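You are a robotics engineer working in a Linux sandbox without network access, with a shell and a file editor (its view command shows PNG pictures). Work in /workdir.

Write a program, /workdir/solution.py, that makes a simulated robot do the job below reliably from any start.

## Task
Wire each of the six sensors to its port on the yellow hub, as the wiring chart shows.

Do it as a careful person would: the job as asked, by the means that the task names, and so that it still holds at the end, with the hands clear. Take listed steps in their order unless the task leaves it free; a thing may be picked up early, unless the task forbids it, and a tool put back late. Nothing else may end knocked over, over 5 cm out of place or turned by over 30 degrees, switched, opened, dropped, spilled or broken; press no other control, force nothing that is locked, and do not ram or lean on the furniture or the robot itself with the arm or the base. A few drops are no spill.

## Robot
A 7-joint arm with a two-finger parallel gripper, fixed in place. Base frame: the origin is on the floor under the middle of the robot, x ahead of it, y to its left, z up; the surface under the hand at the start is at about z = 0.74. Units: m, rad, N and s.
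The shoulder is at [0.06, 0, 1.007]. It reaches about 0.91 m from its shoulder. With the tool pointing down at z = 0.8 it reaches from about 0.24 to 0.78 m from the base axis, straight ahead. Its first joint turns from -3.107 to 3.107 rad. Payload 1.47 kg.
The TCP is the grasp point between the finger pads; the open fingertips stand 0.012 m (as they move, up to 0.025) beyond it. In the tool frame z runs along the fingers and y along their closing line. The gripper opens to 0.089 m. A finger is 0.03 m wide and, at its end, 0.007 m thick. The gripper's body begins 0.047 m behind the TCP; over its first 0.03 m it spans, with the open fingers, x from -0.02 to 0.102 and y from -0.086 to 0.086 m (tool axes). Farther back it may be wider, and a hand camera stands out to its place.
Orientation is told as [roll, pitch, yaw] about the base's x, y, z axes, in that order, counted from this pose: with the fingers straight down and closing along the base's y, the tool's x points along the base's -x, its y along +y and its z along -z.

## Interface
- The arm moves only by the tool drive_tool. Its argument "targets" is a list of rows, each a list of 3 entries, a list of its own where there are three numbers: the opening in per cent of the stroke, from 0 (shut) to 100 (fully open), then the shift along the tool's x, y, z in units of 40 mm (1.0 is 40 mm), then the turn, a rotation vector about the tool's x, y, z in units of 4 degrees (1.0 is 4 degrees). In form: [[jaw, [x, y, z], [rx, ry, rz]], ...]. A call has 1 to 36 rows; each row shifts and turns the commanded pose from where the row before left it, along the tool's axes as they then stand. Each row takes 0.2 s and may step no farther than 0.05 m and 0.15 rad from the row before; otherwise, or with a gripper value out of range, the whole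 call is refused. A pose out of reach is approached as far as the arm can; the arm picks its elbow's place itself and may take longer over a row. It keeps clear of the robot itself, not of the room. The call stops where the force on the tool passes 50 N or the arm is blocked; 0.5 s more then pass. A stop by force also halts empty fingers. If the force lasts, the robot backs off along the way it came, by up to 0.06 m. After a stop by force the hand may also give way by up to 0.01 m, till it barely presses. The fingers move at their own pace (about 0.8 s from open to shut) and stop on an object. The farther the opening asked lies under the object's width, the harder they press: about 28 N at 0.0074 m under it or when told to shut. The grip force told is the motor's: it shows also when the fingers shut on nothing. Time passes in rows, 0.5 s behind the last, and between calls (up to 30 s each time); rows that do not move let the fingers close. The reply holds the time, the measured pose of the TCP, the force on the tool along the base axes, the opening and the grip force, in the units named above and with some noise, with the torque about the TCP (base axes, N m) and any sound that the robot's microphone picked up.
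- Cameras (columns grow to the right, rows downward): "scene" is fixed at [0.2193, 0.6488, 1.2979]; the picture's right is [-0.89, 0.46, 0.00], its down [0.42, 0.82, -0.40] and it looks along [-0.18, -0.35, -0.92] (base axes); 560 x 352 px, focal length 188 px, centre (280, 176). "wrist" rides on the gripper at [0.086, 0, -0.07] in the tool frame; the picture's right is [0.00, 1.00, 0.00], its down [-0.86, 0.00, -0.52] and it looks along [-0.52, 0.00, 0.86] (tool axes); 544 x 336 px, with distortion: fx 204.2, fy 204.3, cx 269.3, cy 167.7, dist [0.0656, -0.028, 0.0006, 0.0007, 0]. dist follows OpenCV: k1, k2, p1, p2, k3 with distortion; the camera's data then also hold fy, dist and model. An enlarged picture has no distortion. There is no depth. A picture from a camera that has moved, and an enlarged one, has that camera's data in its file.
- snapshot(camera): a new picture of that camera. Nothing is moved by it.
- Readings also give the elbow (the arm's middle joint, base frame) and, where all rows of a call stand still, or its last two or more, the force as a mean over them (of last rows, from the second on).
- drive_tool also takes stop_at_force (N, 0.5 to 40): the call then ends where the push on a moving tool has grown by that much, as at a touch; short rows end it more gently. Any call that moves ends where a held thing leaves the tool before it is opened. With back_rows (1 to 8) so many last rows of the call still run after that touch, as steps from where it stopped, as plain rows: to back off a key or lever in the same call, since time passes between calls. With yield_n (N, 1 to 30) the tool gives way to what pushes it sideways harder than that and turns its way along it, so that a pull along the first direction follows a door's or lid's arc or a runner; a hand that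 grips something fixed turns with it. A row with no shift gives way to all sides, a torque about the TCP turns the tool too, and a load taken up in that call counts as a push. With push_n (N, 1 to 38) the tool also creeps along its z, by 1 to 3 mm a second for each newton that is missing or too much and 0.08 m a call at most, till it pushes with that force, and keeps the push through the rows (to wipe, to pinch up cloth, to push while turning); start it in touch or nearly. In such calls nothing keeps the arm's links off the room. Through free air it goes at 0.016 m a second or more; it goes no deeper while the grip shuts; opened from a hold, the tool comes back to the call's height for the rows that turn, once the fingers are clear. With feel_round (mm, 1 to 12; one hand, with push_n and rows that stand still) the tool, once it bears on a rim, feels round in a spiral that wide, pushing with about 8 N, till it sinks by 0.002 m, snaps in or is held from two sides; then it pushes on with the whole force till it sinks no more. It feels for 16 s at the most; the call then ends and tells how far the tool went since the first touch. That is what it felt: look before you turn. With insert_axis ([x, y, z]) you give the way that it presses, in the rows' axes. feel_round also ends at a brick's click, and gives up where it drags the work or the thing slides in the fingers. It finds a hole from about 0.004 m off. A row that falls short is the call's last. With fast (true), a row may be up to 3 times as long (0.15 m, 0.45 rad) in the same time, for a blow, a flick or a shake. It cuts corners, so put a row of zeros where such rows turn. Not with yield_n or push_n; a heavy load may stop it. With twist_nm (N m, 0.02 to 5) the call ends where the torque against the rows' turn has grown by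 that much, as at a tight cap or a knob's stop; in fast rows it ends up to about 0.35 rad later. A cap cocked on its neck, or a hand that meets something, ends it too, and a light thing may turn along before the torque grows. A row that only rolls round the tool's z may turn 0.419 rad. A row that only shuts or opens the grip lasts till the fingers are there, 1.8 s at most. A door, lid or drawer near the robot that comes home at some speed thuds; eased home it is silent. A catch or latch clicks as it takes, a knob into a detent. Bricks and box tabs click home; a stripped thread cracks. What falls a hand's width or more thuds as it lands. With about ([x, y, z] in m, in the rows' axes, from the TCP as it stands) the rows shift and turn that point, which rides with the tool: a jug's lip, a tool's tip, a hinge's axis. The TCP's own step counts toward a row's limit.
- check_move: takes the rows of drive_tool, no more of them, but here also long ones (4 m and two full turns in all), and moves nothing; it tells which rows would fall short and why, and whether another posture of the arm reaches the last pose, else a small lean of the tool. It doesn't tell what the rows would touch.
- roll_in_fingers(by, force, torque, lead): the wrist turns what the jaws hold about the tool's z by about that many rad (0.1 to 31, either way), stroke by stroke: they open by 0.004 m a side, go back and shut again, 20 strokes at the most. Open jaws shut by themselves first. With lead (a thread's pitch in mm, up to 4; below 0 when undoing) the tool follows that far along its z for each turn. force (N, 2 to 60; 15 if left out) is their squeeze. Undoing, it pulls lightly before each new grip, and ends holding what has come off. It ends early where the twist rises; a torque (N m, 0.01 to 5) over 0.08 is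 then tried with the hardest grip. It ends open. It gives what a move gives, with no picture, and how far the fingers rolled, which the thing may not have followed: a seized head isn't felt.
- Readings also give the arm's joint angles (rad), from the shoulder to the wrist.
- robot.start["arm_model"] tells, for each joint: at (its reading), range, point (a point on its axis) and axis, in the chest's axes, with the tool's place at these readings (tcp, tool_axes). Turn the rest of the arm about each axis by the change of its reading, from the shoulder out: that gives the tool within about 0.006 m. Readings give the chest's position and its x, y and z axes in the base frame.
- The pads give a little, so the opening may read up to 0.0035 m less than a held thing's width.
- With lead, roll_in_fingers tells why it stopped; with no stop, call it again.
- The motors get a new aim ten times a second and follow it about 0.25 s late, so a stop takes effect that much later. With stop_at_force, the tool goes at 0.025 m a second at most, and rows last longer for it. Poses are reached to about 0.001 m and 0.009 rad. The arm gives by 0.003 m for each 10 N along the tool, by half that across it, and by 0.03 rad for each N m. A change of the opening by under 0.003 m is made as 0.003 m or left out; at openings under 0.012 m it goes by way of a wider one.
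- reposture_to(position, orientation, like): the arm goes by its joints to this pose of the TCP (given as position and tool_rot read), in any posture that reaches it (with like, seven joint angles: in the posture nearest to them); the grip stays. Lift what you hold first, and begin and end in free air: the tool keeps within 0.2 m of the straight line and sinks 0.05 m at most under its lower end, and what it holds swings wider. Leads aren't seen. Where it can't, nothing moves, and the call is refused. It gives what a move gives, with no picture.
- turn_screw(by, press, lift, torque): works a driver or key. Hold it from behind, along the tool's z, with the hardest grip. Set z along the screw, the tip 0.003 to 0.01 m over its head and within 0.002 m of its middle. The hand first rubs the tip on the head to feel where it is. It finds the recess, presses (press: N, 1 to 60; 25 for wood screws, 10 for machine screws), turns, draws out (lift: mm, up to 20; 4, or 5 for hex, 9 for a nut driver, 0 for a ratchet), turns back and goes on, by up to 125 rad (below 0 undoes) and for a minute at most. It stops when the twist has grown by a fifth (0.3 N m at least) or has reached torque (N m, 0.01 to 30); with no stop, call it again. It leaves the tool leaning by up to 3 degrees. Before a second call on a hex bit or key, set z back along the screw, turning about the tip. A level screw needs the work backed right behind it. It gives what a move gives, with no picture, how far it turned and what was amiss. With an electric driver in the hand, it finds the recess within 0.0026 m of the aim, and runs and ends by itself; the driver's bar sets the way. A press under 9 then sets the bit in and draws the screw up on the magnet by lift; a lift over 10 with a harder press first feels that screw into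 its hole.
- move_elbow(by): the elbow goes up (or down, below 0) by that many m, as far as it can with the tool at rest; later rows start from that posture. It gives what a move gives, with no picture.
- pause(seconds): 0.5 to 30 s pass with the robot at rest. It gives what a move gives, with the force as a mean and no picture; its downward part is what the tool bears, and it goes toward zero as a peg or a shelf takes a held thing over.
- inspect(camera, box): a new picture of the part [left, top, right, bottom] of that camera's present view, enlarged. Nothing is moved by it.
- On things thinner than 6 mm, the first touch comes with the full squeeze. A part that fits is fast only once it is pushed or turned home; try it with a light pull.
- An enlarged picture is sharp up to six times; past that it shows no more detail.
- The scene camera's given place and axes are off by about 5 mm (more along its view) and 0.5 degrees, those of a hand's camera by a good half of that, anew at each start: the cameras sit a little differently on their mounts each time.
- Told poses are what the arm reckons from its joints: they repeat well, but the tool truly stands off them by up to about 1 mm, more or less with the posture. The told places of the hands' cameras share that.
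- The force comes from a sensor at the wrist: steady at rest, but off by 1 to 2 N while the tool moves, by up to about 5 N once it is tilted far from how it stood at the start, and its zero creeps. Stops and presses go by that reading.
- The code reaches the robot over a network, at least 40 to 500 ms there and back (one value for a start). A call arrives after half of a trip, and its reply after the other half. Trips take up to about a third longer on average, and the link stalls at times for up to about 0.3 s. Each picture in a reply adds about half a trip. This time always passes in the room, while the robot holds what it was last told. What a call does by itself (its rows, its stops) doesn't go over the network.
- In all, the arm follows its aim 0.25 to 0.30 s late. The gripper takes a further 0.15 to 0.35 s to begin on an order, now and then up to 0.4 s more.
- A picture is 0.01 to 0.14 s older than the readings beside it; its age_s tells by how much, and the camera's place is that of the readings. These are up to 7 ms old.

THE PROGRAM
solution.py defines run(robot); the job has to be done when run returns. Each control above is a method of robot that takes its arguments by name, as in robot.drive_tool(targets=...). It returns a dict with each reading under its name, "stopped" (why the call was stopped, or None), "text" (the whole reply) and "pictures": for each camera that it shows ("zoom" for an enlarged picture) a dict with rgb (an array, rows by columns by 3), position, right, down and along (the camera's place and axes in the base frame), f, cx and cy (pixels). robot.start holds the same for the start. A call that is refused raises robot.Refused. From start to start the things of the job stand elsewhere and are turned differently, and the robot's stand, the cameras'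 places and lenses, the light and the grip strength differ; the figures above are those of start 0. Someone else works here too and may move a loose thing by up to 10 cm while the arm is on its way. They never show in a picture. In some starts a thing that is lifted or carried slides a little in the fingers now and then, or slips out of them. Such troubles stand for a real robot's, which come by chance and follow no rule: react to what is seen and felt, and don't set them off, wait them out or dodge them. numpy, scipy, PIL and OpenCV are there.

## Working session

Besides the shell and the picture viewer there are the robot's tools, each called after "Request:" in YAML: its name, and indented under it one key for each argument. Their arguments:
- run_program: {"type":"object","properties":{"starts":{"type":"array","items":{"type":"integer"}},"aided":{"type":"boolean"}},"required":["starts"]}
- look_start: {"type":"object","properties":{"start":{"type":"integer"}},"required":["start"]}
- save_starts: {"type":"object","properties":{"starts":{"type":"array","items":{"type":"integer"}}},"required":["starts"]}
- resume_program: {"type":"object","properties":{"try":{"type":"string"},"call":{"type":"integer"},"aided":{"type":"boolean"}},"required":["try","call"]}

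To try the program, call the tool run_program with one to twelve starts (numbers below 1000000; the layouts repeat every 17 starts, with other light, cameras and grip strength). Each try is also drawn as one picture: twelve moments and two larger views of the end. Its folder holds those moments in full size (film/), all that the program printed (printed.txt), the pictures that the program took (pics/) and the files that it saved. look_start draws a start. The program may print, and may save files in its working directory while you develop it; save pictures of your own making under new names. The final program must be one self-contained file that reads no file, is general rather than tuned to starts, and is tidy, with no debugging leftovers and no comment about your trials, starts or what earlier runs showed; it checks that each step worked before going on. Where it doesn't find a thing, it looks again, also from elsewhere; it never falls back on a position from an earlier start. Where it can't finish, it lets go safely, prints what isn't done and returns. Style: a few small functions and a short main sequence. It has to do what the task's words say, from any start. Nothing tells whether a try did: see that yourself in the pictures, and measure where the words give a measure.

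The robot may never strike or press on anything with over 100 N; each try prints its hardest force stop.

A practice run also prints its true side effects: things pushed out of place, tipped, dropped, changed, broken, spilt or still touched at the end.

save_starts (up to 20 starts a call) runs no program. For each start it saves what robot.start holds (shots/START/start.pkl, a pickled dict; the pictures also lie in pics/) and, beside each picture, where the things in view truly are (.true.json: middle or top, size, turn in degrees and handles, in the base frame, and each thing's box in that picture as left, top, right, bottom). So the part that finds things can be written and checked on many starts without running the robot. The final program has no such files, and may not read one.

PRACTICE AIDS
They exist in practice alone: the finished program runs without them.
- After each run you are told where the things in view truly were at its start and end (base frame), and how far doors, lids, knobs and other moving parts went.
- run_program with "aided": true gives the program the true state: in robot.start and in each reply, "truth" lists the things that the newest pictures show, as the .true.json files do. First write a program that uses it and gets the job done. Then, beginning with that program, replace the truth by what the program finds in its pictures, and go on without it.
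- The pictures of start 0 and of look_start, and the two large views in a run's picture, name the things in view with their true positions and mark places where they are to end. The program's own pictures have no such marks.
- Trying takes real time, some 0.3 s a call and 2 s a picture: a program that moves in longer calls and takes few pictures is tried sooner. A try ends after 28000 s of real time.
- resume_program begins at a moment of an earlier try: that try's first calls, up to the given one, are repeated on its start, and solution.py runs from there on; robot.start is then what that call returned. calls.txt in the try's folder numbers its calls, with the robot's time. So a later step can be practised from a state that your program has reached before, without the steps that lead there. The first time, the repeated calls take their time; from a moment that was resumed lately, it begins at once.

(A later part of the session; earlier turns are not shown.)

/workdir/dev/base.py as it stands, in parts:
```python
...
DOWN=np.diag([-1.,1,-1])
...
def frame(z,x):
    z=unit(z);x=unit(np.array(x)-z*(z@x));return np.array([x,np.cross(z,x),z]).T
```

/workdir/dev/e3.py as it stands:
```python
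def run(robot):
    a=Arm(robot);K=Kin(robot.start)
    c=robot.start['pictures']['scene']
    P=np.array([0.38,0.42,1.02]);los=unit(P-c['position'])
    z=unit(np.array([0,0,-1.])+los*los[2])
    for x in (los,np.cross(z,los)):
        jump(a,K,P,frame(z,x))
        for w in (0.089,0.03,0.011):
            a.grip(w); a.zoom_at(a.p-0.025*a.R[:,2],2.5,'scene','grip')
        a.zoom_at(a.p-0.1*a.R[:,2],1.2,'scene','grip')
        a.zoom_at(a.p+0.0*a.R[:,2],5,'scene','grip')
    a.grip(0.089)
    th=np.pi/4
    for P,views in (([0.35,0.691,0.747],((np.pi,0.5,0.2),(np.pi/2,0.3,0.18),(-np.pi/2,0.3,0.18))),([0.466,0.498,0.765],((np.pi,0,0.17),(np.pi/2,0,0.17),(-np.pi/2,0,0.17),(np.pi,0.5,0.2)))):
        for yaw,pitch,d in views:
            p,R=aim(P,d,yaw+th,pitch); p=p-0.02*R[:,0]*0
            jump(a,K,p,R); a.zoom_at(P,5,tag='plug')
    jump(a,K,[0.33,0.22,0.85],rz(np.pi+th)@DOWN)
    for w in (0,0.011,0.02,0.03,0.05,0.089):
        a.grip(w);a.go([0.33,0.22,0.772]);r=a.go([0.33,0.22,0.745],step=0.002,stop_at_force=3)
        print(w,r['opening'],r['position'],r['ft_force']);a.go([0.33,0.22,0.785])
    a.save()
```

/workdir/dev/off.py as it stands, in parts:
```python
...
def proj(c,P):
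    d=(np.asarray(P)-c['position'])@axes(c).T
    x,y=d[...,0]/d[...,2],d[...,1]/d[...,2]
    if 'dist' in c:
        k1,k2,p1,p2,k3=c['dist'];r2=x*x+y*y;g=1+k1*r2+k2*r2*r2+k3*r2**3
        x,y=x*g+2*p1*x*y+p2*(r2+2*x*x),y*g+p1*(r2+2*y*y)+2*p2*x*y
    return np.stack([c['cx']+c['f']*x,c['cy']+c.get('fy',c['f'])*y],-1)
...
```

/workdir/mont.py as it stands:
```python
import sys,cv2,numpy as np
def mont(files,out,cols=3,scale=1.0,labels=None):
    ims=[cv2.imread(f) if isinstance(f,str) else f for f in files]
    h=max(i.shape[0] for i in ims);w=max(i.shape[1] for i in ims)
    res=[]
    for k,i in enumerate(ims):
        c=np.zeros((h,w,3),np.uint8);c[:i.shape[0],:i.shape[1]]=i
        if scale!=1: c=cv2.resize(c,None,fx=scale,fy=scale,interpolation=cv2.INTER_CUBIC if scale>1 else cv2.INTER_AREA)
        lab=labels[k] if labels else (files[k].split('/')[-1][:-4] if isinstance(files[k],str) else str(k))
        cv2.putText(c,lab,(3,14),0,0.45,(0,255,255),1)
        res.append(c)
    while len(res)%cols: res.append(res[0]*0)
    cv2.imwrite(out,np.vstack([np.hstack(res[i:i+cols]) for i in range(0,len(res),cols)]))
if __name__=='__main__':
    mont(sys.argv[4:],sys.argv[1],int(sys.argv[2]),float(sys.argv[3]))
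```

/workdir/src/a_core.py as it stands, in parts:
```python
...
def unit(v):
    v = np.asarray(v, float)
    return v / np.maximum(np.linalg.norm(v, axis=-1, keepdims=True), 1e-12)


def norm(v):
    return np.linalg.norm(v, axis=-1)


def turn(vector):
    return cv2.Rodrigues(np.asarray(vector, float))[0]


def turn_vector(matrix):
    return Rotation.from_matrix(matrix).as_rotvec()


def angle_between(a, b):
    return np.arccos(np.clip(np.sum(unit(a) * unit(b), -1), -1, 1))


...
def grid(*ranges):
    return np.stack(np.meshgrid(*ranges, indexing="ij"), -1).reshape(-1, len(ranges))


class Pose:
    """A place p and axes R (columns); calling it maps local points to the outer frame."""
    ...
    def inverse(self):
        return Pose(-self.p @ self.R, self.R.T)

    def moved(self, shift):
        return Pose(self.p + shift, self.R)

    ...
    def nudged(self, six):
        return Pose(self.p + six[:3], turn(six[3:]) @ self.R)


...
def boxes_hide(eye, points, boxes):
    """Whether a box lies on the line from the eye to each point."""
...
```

View /workdir/v/a.png

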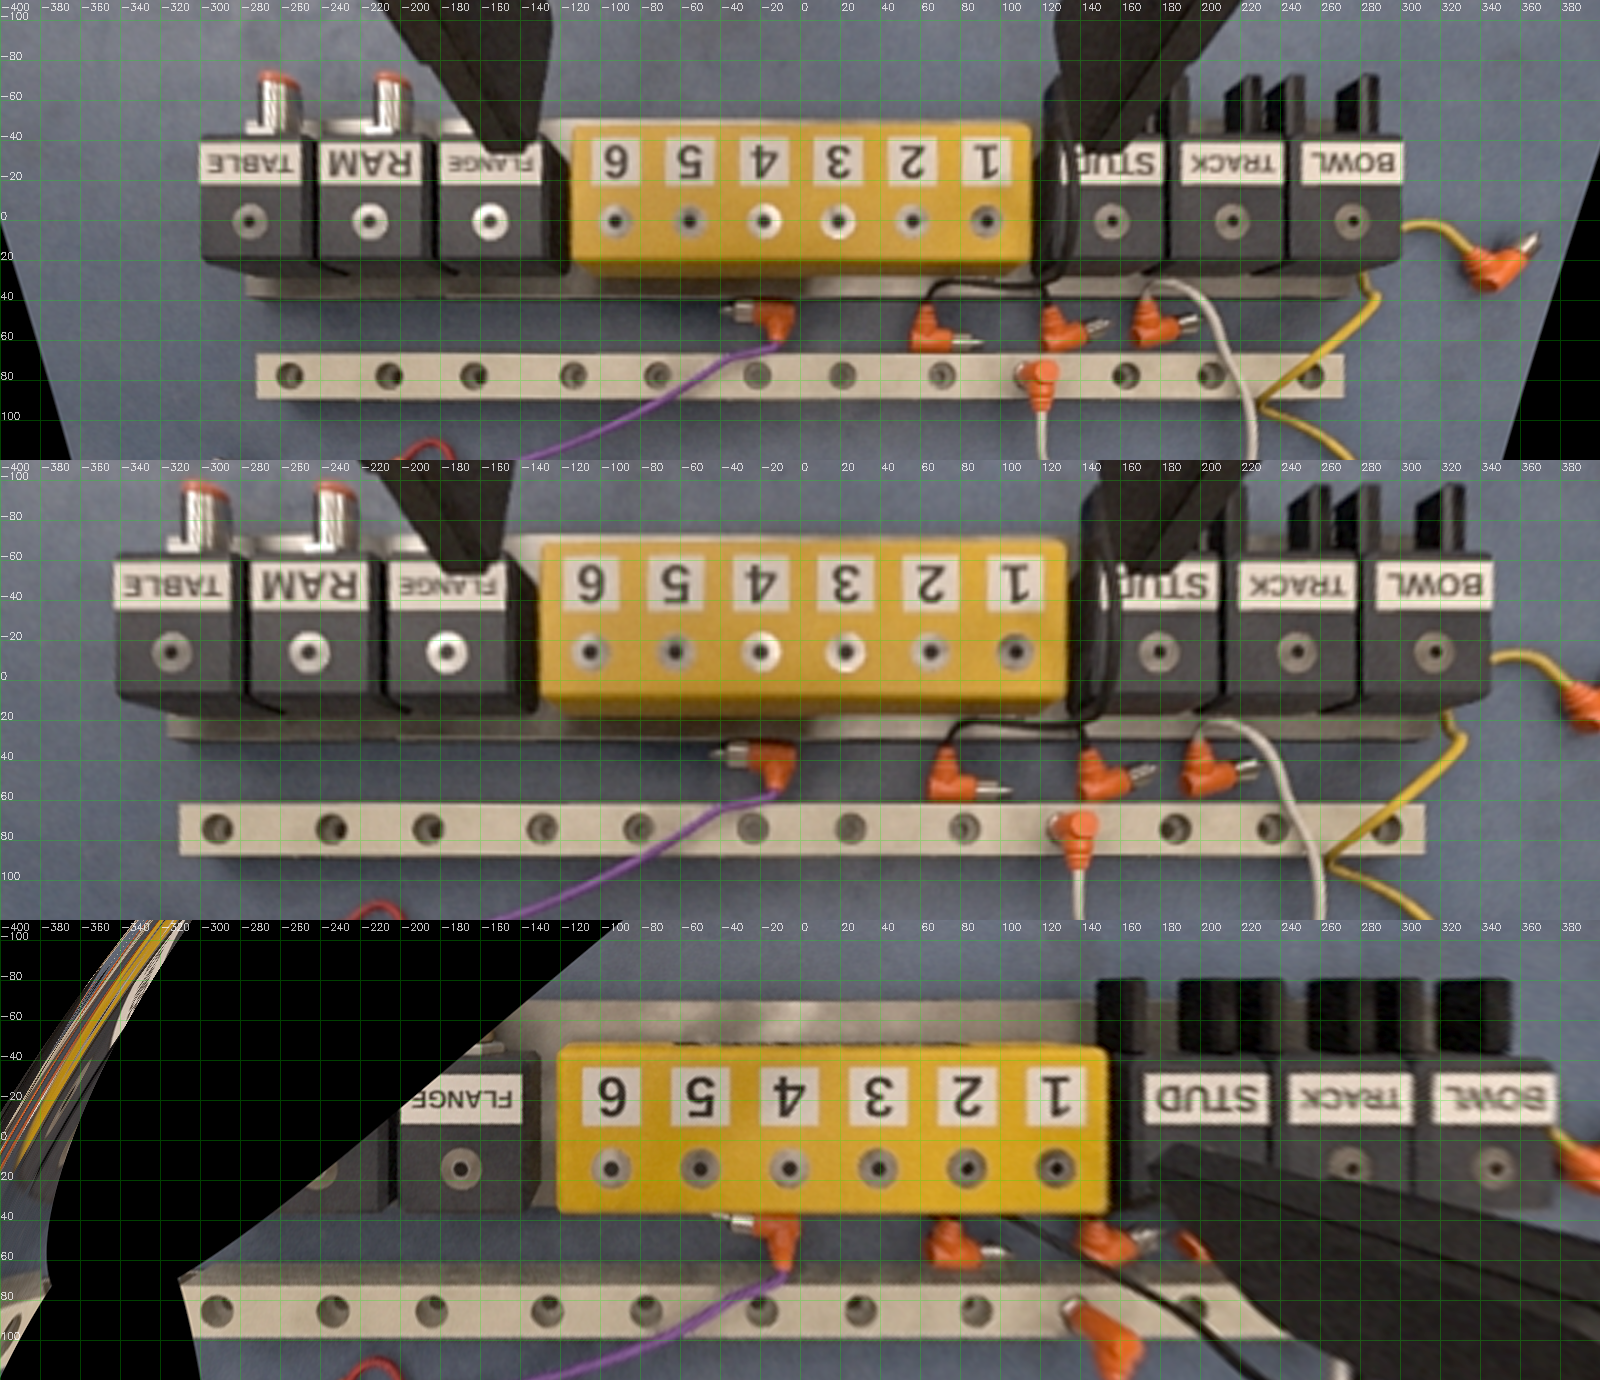

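```bash
cd /workdir; cat > src/b_model.py <<'E'


# ---------------------------------------------------------------- shapes of the things
# Board frame: on the table under the hub's middle and under the row of sockets;
# x points from the sockets to the parking strip, z up.

TABLE_Z = 0.74
TOP = 46 * MM
STRIP_TOP = 20.5 * MM
PORTS = np.array([[0, y, 46] for y in (92.5, 55.5, 18.5, -18.5, -55.5, -92.5)]) * MM
SENSORS = np.array([[0, y, 46] for y in (275, 215, 155, -155, -215, -275)]) * MM
SOCKETS = np.vstack([PORTS, SENSORS])
HOLES = np.array([[75, side * y, 20.5] for side in (-1, 1) for y in (23, 77, 123, 177, 223, 277)]) * MM
RING_RADIUS, BORE_RADIUS, HOLE_RADIUS = 8.65 * MM, 3.1 * MM, 7.65 * MM
HOLE_DEPTH = 17 * MM
BLOCKS = np.array([[[-50, -115, -9], [20, 115, 46]],
                   [[-45, 128, -9], [20, 302, 46]],
                   [[-45, -302, -9], [20, -128, 46]],
                   [[-70, -315, -9], [30, 315, 5]],
                   [[63, -293, -9], [87, 293, 20.5]]]) * MM
FITTINGS = np.array([[[-80, 128, -9], [-45, 302, 44]],
                     [[-82, -302, -9], [-45, -128, 40]],
                     [[-30, -334, -9], [-10, 334, 6]],
                     [[65, -312, -9], [85, 312, 6]]]) * MM
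TABLE = np.array([[[-2, -2, -1], [2, 2, 0]]], float)
SOLIDS = np.vstack([BLOCKS, FITTINGS, TABLE])

# Plug frame: where the axes of the body and the boot meet; z away from the pin, x along the boot.
# Each part is (axis, outline as [place along the axis, radius]).
BODY = (2, np.array([[-15, 6.0], [-13.5, 6.95], [6, 6.95], [7.5, 5.8]]) * MM)
BOOT = (0, np.array([[0, 5.95], [11, 5.95], [14.5, 4.95], [17.5, 4.05], [20, 3.0]]) * MM)
COLLAR = (2, np.array([[-26, 6.25], [-15, 6.25]]) * MM)
PIN = (2, np.array([[-35, 0.8], [-33, 2.5], [-26, 2.5]]) * MM)
PIN_TIP = np.array([0, 0, -35]) * MM
BOOT_END = np.array([20, 0, 0]) * MM
SEATED = 26 * MM
CORD_RADIUS = 2 * MM
CORD_LENGTH = 0.29

# Tool frame.
TIP_Z = 25.3 * MM
PAD_HALF = 15.5 * MM
FULL_OPENING = 0.089
WRIST_CAMERA = np.array([0.086, 0, -0.07])


def finger_boxes(opening):
    """Plates, backings and knuckles of both fingers, in the tool frame."""
    drop = 13.0 * max(0.0, (opening - 0.025) / 0.064) ** 1.9
    half = opening / MM / 2
    right = np.array([[[-15.5, half, -15], [15.5, half + 7, 25.3]],
                      [[-8.5, half + 7, -15], [8.5, half + 14, 17]],
                      [[-14, half + 2, -48], [14, half + 17, -15]],
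                      [[-8, half + 17, -48], [8, half + 33, -27]]]) - [0, 0, drop]
    left = right[:, ::-1] * [0, -1, 0] + right * [1, 0, 1]
    return np.vstack([right, left]) * MM


def hand_boxes(opening):
    """The whole hand with its camera, in the tool frame."""
    link = 57 + opening / MM / 3
    fixed = np.array([[[-8, -link, -65], [8, link, -37]],
                      [[-25, -51, -80], [25, 51, -47]],
                      [[-38, -52, -210], [38, 52, -80]],
                      [[-60, -19, -122], [-30, 19, -78]],
                      [[30, -22, -135], [112, 22, -60]]]) * MM
    return np.vstack([finger_boxes(opening), fixed])
E
cat > src/c_arm.py <<'E'


# ---------------------------------------------------------------- the arm

class Setback(Exception):
    """A step did not work; the scene has to be looked at anew."""


class Kinematics:
    """Joint model of the arm, used to keep to poses that it reaches with its elbow up."""

    FREE = [0, 1, 3, 4, 5, 6]

    def __init__(self, start):
        model, chest = start["arm_model"], np.array(start["chest position"])
        self.at = np.array(model["at"])
        self.points = np.array(model["point"]) + chest
        self.axes = unit(model["axis"])
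        self.tool = Pose(model["tcp"] + chest, Rotation.from_matrix(np.array(model["tool_axes"]).T).as_matrix())

    def forward(self, joints):
        R, t, points, axes = np.eye(3), np.zeros(3), [], []
        for point, axis, angle in zip(self.points, self.axes, joints - self.at):
            points.append(R @ point + t)
            axes.append(R @ axis)
            Q = turn(axis * angle)
            t, R = t + R @ (point - Q @ point), R @ Q
        return Pose(t, R) @ self.tool, np.array(points), np.array(axes)

    def solve(self, goal, joints):
        joints = np.array(joints, float)
        for _ in range(30):
            pose, points, axes = self.forward(joints)
            error = np.r_[goal.p - pose.p, 0.3 * cv2.Rodrigues(goal.R @ pose.R.T)[0].ravel()]
            if norm(error) < 3e-4:
                return joints
            J = np.vstack([np.cross(axes, pose.p - points).T, 0.3 * axes.T])[:, self.FREE]
            step = J.T @ np.linalg.solve(J @ J.T + 1e-4 * np.eye(6), error)
            joints[self.FREE] += step * min(1, 0.5 / np.abs(step).max())
        return None

    def posture(self, goal):
        """Elbow-up joint angles for a pose, or None where there are no comfortable ones."""
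        wrist = goal.p - 0.25 * goal.R[:, 2] - self.points[0]
        heading = np.arctan2(wrist[1], wrist[0])
        roll = (heading - split_tilt(goal.R)[1]) % (2 * np.pi) - np.pi
        joints = self.solve(goal, [heading, 0.4, 0, 1.6, 0, 1.2, roll])
        if joints is None:
            return None
        joints[6] = (joints[6] + np.pi) % (2 * np.pi) - np.pi
        return joints if self.comfortable(joints) else None

    @staticmethod
    def comfortable(joints):
        return 0.55 < joints[3] < 2.85 and abs(joints[4]) < 2.2 and 0.15 < joints[5] < 2.7 and abs(joints[6]) < 2.8


def split_tilt(R):
    """A tool orientation as a level turn vector (its lean) and a heading about the vertical."""
    lean = unit(np.cross(-EZ, R[:, 2])) * angle_between(-EZ, R[:, 2])
    upright = turn(-lean) @ R @ DOWN
    return lean, np.arctan2(upright[1, 0], upright[0, 0])


def join_tilt(lean, heading):
    return turn(lean) @ turn(EZ * heading) @ DOWN


class Arm:
    """Moves the tool along poses given in the base frame."""

    def __init__(self, robot):
        self.robot = robot
        self.model = Kinematics(robot.start)
        self.note(robot.start)
        self.jaw = min(self.opening, FULL_OPENING)

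    def note(self, reply):
        self.reply = reply
        self.pose = Pose(reply["position"], Rotation.from_euler("xyz", reply["tool_rot"]).as_matrix() @ DOWN)
        self.joints = np.array(reply["joint angles"])
        self.opening = reply["opening"]
        self.force = np.array(reply["ft_force"])
        return reply

    def rows(self, poses, step):
        rows, last, jaw = [], self.pose, 100 * self.jaw / FULL_OPENING
        for pose in poses:
            spin, shift = turn_vector(last.R.T @ pose.R), pose.p - last.p
            count = int(max(1, np.ceil(norm(shift) / step), np.ceil(norm(spin) / 0.145)))
            for k in range(count):
                R = last.R @ turn(spin * k / count)
                rows.append([jaw, (shift @ R / count / 0.04).tolist(), (spin / count / np.radians(4)).tolist()])
            last = pose
        return rows

    def drive(self, rows, **options):
        """Run rows; True if they all ran."""
        for k in range(0, len(rows), 36):
            if self.note(self.robot.drive_tool(targets=rows[k:k + 36], **options))["stopped"]:
                return False
        return True

    def move(self, *poses, step=0.04, **options):
        return self.drive(self.rows(poses, step), **options)

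    def wait(self, count=2, **options):
        return self.drive(self.rows([self.pose] * count, 1), **options)

    def grip(self, opening):
        self.jaw = float(np.clip(opening, 0, FULL_OPENING))
        self.wait(1)

    def swing(self, start, goal, start_roll):
        """Poses from start to goal that turn the way round that the last joint allows."""
        end = self.model.posture(goal)
        (lean0, heading0), (lean1, heading1) = split_tilt(start.R), split_tilt(goal.R)
        sweep = (heading1 - heading0 + np.pi) % (2 * np.pi) - np.pi
        if end is not None:
            sweep += 2 * np.pi * np.round((start_roll - end[6] - sweep) / (2 * np.pi))
        count = int(max(1, np.ceil(np.hypot(sweep, norm(lean1 - lean0)) / 0.135), np.ceil(norm(goal.p - start.p) / 0.04)))
        return [Pose(start.p + (goal.p - start.p) * s, join_tilt(lean0 + (lean1 - lean0) * s, heading0 + sweep * s))
                for s in np.arange(1, count + 1) / count]

    def travel(self, goal, height, **options):
        """Go to a pose by way of the given height."""
        start = self.pose.moved(EZ * max(0, height - self.pose.p[2]))
        above = goal.moved(EZ * max(0, height - goal.p[2]))
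        return self.move(start, *self.swing(start, above, self.joints[6]), goal, **options)

    def raise_elbow(self):
        if abs(self.joints[2]) > 0.45:
            self.note(self.robot.move_elbow(by=0.2))
E
cat > src/d_view.py <<'E'


# ---------------------------------------------------------------- pictures

class View:
    """An undistorted picture with its camera, and the hand as it stood then."""

    def __init__(self, picture, hand=None, opening=0.0):
        self.rgb = picture["rgb"]
        self.f, self.centre = picture["f"], np.array([picture["cx"], picture["cy"]])
        axes = np.array([picture["right"], picture["down"], picture["along"]]).T
        self.told = self.camera = Pose(picture["position"], Rotation.from_matrix(axes).as_matrix())
        self.hand, self.opening = hand, opening
        self.cache = {}

    def correct(self, mount):
        self.camera = self.told @ mount
        return self

    def project(self, points):
        local = self.camera.local(points)
        return self.centre + self.f * local[..., :2] / np.maximum(local[..., 2:], 1e-3)

    def rays(self, pixels):
        flat = (np.asarray(pixels) - self.centre) / self.f
        return unit(np.concatenate([flat, np.ones(flat.shape[:-1] + (1,))], -1)) @ self.camera.R.T

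    def pixel_size(self, points):
        return self.camera.local(points)[..., 2] / self.f

    def shows(self, points, margin=0):
        pixels = self.project(points)
        return ((pixels >= margin) & (pixels <= np.array(self.rgb.shape[1::-1]) - 1 - margin)).all(-1)

    def sample(self, image, points):
        """Values of an image of this view at some points in space."""
        pixels = self.project(points).astype(np.float32).reshape(-1, 2)
        count = len(pixels)
        pixels = np.resize(pixels, (-(-count // 1024), 1024, 2))
        values = cv2.remap(image, pixels, None, cv2.INTER_LINEAR, borderMode=cv2.BORDER_REPLICATE)
        return values.reshape((-1,) + image.shape[2:])[:count].reshape(np.shape(points)[:-1] + image.shape[2:])

    def behind_fingers(self, points):
        if self.hand is None:
            return np.zeros(np.shape(points)[:-1], bool)
        boxes = finger_boxes(self.opening) + np.array([[-MM], [MM]])
        return boxes_hide(self.hand.local(self.camera.p), self.hand.local(points), boxes)

    def sees(self, points, board):
        """Whether points are in the picture and hidden neither by the board nor by the fingers."""
        behind_board = boxes_hide(board.local(self.camera.p), board.local(points), BLOCKS + np.array([[MM], [-MM]]))
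        return self.shows(points) & ~behind_board & ~self.behind_fingers(points)

    def smooth(self):
        if "smooth" not in self.cache:
            self.cache["smooth"] = cv2.GaussianBlur(self.rgb.astype(np.float32), (0, 0), 0.7)
        return self.cache["smooth"]


class Eyes:
    """Takes enlarged pictures with the wrist camera, corrected for how it truly sits on the hand."""

    def __init__(self, robot, arm):
        self.robot, self.arm = robot, arm
        self.lens = robot.start["pictures"]["wrist"]
        start = View(self.lens)
        self.seat = arm.pose.inverse() @ start.told
        self.mount = Pose(np.zeros(3), np.eye(3))

    def look_at(self, point, zoom):
        lens, size = self.lens, np.array(self.lens["rgb"].shape[1::-1])
        local = (self.arm.pose @ self.seat @ self.mount).local(point)
        flat = local[:2] / max(local[2], 1e-3)
        square = min(flat @ flat, 2.0)
        k1, k2 = lens.get("dist", [0, 0])[:2]
        pixel = np.array([lens["cx"], lens["cy"]]) + lens["f"] * flat * (1 + k1 * square + k2 * square ** 2)
        half = size / zoom / 2
        pixel = np.clip(pixel, half, size - half)
        reply = self.robot.inspect(camera="wrist", box=np.r_[pixel - half, pixel + half].tolist())
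        return View(reply["pictures"]["zoom"], self.arm.pose, self.arm.opening).correct(self.mount)

    def pose_for(self, eye, heading, pitch):
        """The tool pose that puts the camera at eye; at pitch 0 the tool points straight down."""
        R = turn(EZ * heading) @ DOWN @ turn(EY * pitch)
        return Pose(eye - R @ self.seat.p, R)


def colour_terms(rgb):
    """Hue on the red-to-yellow scale (0 red, 1 yellow), warm saturation and brightness."""
    red, green, blue = np.moveaxis(rgb, -1, 0)
    return (green - blue) / np.maximum(red - blue, 1), (red - blue) / (red + 12), rgb.mean(-1)


# ---------------------------------------------------------------- the board

def board_pose(x, y, z, heading):
    return Pose([x, y, z], turn(EZ * heading))


def find_board(view):
    """Rough pose of the board: a yellow hub with labels, dark sensors at both ends, a light strip beside it."""
    hue, warm, light = colour_terms(view.smooth())
    yellow = ((hue > 0.45) & (hue < 0.95) & (warm > 0.4)).astype(np.float32)
    level = np.log(light + 10).astype(np.float32)
    pale = np.where(yellow > 0, 0, np.clip(level - np.median(level), -0.7, 0.7)).astype(np.float32)
    hub = grid([-46, -12, 14], np.linspace(-110, 110, 12), [46]) * MM
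    sensors = grid([-12, 14], np.r_[-295:-130:15, 135:300:15], [46]) * MM
    labels = np.vstack([SOCKETS, SENSORS + EY * 0.018, SENSORS - EY * 0.018]) - EX * 0.021
    strip = grid([67, 83], np.linspace(-285, 285, 16), [20]) * MM
    around = grid([48, 102], np.linspace(-285, 285, 16), [8]) * MM
    beyond = np.vstack([sensors, around])

    def score(states):
        def mean(image, points):
            c, s = np.cos(states[:, 2:]), np.sin(states[:, 2:])
            world = np.stack([states[:, :1] + c * points[:, 0] - s * points[:, 1],
                              states[:, 1:2] + s * points[:, 0] + c * points[:, 1],
                              TABLE_Z + points[:, 2] + 0 * c], -1)
            return (view.sample(image, world) * view.shows(world)).mean(1)
        return (2 * mean(yellow, hub) - 2 * mean(yellow, beyond) + mean(pale, labels) - mean(pale, sensors)
                + mean(pale, strip) - mean(pale, around))

    places = grid(np.arange(-0.9, 0.95, 0.012), np.arange(-0.9, 0.95, 0.012), [TABLE_Z + TOP])
    blurred = cv2.dilate(yellow, np.ones((5, 5)))
    places = places[view.shows(places) & (view.sample(blurred, places) > 0.5) & (norm(places[:, :2]) < 0.95)]
    if not len(places):
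        return None, 0.0
    best = []
    for heading in np.radians(np.arange(0, 360, 4)):
        states = np.c_[places[:, :2], np.full(len(places), heading)]
        scores = score(states)
        best.append((scores.max(), states[scores.argmax()]))
    states = np.array([state for _, state in sorted(best, key=lambda b: -b[0])[:4]])
    for scale in (1, 0.3):
        steps = np.arange(-4, 5) * scale
        states = (states[:, None] + grid(steps * 3 * MM, steps * 3 * MM, steps * 0.01)).reshape(-1, 3)
        scores = score(states)
        states = states[[scores.argmax()]]
    x, y, heading = states[0]
    return board_pose(x, y, TABLE_Z, heading), scores.max()


def find_circle(view, centre, radius, search):
    """Pixel of the middle of a level circle that lies within search of centre, or None."""
    cell = 0.25 * MM
    size, reach = int((radius + search + MM) / cell), int(search / cell)
    steps = np.arange(-size, size + 1) * cell
    patch = view.sample(view.smooth(), centre + grid(steps, steps, [0]).reshape(len(steps), -1, 3))
    slope_x, slope_y = np.gradient(cv2.GaussianBlur(np.log(patch + 15), (0, 0), 1.0), axis=(0, 1))
    edges = []
    for angle in np.arange(32) * np.pi / 16:
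        c, s = np.float32(np.cos(angle)), np.float32(np.sin(angle))
        at = (float(size + radius / cell * s), float(size + radius / cell * c))
        radial = cv2.getRectSubPix(slope_x * c + slope_y * s, (2 * reach + 1,) * 2, at)
        edges.append(norm(radial))
    total = np.sqrt(edges).mean(0)
    i, j = np.unravel_index(total.argmax(), total.shape)
    if min(i, j) == 0 or max(i, j) == 2 * reach or np.percentile(np.array(edges)[:, i, j], 20) < 0.02:
        return None
    offset = [i - reach + peak_offset(total[i - 1:i + 2, j]), j - reach + peak_offset(total[i, j - 1:j + 2]), 0]
    return view.project(centre + np.array(offset) * cell)


def peak_offset(three):
    return 0.5 * (three[0] - three[2]) / min(three[0] - 2 * three[1] + three[2], -1e-9)


def robust_fit(residuals, values, scale, rounds=8):
    """Gauss-Newton fit that gives outliers little weight."""
    values = np.array(values, float)
    for _ in range(rounds):
        r = residuals(values)
        J = np.array([(residuals(values + step) - r) / 1e-5 for step in np.eye(len(values)) * 1e-5]).T
        weight = 1 / np.sqrt(1 + (r / scale) ** 2)
        values -= np.linalg.lstsq(J * weight[:, None], r * weight, rcond=None)[0]
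    return values


def calibrate(views, board):
    """Fit the board's pose and the camera's seat on the hand to the sockets and holes in the views."""
    marks = [(p, RING_RADIUS) for p in SOCKETS] + [(p, HOLE_RADIUS) for p in HOLES]

    def poses(values):
        return board.nudged(values[:6]), Pose(values[6:9], turn(values[9:]))

    def errors(values):
        fitted, mount = poses(values)
        return np.vstack([(view.correct(mount).project(fitted(points)) - pixels) * view.pixel_size(fitted(points))[:, None]
                          for view, points, pixels in found])

    values, prior = np.zeros(12), np.repeat([0.002, 0.005, 0.03, 0.02], 3)
    for search, scale in ((9 * MM, 1.5 * MM), (3 * MM, 0.4 * MM)):
        fitted, mount = poses(values)
        found = []
        for view in views:
            view.correct(mount)
            seen = [(p, find_circle(view, fitted(p), radius, search)) for p, radius in marks
                    if view.shows(fitted(p), (radius + search) / view.pixel_size(fitted(p))) and view.sees(fitted(p) + EZ * MM, fitted)]
            seen = [(p, pixel) for p, pixel in seen if pixel is not None]
            if seen:
                found.append((view, np.array([p for p, _ in seen]), np.array([pixel for _, pixel in seen])))
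        if sum(len(points) for _, points, _ in found) < 20:
            raise Setback("too few sockets seen")
        values = robust_fit(lambda v: np.r_[errors(v).ravel(), v * prior], values, scale)
    misfit = np.median(norm(errors(values)))
    if misfit > 0.7 * MM:
        raise Setback("the sockets do not fit the board")
    return poses(values) + (misfit,)
E
cat > dev/load.py <<'E'
import glob,pickle,sys,time
sys.path.insert(0,'/workdir')
from mont import mont
for _f in sorted(glob.glob('/workdir/src/[a-y]_*.py')): exec(compile(open(_f).read(),_f,'exec'))
np.set_printoptions(precision=4,suppress=True,linewidth=170)
E
cat > /tmp/t.py <<'E'
exec(open('/workdir/dev/load.py').read())
for i in range(17):
    d=pickle.load(open(f'shots/{i}/start.pkl','rb'));t=time.time()
    b,s=find_board(View(d['pictures']['scene']));h=np.arctan2(b.R[1,0],b.R[0,0]);hh=np.round(h/(np.pi/4))*np.pi/4
    print(i,round(s,2),np.degrees(h).round(1),b.p@turn(EZ*hh),round(time.time()-t,2))
L=[l for l in pickle.load(open('runs/004_start3/log.pkl','rb')) if l['tag']=='cal' and 'dist' not in l['pic']]
b,s=find_board(View(pickle.load(open(f'shots/3/start.pkl','rb'))['pictures']['scene']))
t=time.time();B,M,e=calibrate([View(l['pic'],Pose(l['p'],l['R']),l['opening']) for l in L],b);print(B.p,turn_vector(B.R),M.p,turn_vector(M.R),e,time.time()-t)
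E
python3 /tmp/t.py
```

```text
0 3.75 45.5 [ 0.5995 -0.0085  0.74  ] 0.63
1 3.31 -44.6 [0.594  0.0467 0.74  ] 0.32
2 3.66 0.0 [0.5409 0.0981 0.74  ] 0.42
3 3.82 45.0 [ 0.6052 -0.1148  0.74  ] 0.44
4 3.69 45.3 [ 0.6549 -0.0566  0.74  ] 0.3
5 3.72 -0.2 [ 0.6009 -0.0462  0.74  ] 0.36
6 3.69 -45.1 [ 0.5467 -0.0006  0.74  ] 0.9
7 3.83 0.2 [0.6    0.0129 0.74  ] 0.68
8 3.88 0.3 [0.555  0.1371 0.74  ] 0.55
9 3.0 0.4 [0.561  0.0582 0.74  ] 0.39
10 3.58 -44.4 [0.5352 0.046  0.74  ] 0.36
11 3.91 0.2 [ 0.564  -0.0039  0.74  ] 0.4
12 3.67 -45.0 [0.5445 0.1597 0.74  ] 0.44
13 3.34 -44.7 [ 0.5509 -0.0528  0.74  ] 0.47
14 3.65 -0.6 [ 0.639  -0.0321  0.74  ] 0.38
15 3.66 -45.3 [ 0.5437 -0.0969  0.74  ] 0.37
16 3.77 -0.2 [0.5499 0.1041 0.74  ] 0.44Traceback (most recent call last):
  File "/tmp/t.py", line 8, in <module>
    t=time.time();B,M,e=calibrate([View(l['pic'],Pose(l['p'],l['R']),l['opening']) for l in L],b);print(B.p,turn_vector(B.R),M.p,turn_vector(M.R),e,time.time()-t)
                        ~~~~~~~~~^^^^^^^^^^^^^^^^^^^^^^^^^^^^^^^^^^^^^^^^^^^^^^^^^^^^^^^^^^^^^^^^
  File "/workdir/src/d_view.py", line 203, in calibrate
    raise Setback("too few sockets seen")
Setback: too few sockets seen
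```

```bash
cd /workdir; cat > dev/build.sh <<'E'
#!/bin/bash
cd /workdir; cat src/[a-y]_*.py "$@" > solution.py; python3 -m py_compile solution.py && wc -l solution.py
E
chmod +x dev/build.sh; cat > dev/e4.py <<'E'
import pickle,time
def viewpoint(arm,eyes,board,eye,target,spin=0.0):
    base=np.arctan2(board.R[1,0],board.R[0,0])+np.pi+spin
    for pull in np.arange(0,0.2,0.025):
        e=eye-pull*unit(eye*[1,1,0])
        for h,pitch in itertools.product((0,0.5,-0.5),(0.3,0.15,0.45,0)):
            pose=eyes.pose_for(e,base+h,pitch)
            if arm.model.posture(pose) is not None: return pose
def run(robot):
    t0=time.time()
    arm=Arm(robot);eyes=Eyes(robot,arm);arm.grip(1)
    board,s=find_board(View(robot.start['pictures']['scene']))
    arm.travel(viewpoint(arm,eyes,board,board([0.1,0,0.38]),board.p),0.98)
    v0=eyes.look_at(board([0.05,0,0]),1.05);board,s2=find_board(v0)
    views=[];cal=[]
    for x,y,z,spin in ((.06,-.12,.3,0),(.06,-.36,.3,0),(.2,-.24,.28,0),(.2,0,.28,0),(.2,.24,.28,0),(.06,.36,.3,0),(.06,.12,.3,0),(.05,.1,.27,1.5),(.05,-.1,.27,-1.5)):
        arm.travel(viewpoint(arm,eyes,board,board([x,y,z]),None,spin),0.93)
        if spin: cal+=[eyes.look_at(board([0.03,y-np.sign(y)*d,0.03]),2.2) for d in(0.0,0.13)]
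        else: views+=[eyes.look_at(board([0.1,y+d,0]),1.9) for d in(-.12,.12)]
    B,M,e=calibrate(views+cal,board)
    print('%.1f %.1f'%(s,s2),(B.p-board.p).round(4),B.p.round(4),(M.p*1e3).round(1),'%.2f'%(e*1e3),arm.joints[2],'%.0f'%(time.time()-t0))
    truth=robot.inspect(camera='scene',box=[0,0,560,352]).get('truth')
    for v in views+cal+[v0]: v.cache={}
    P=lambda q:(q.p,q.R)
    pickle.dump(dict(views=[(dict(rgb=v.rgb,f=v.f,cx=v.centre[0],cy=v.centre[1],position=v.told.p,right=v.told.R[:,0],down=v.told.R[:,1],along=v.told.R[:,2]),P(v.hand),v.opening) for v in views+cal+[v0]],board=P(B),mount=P(M),truth=truth),open('log.pkl','wb'))
E
dev/build.sh dev/e4.py
```

```text
527 solution.py
```

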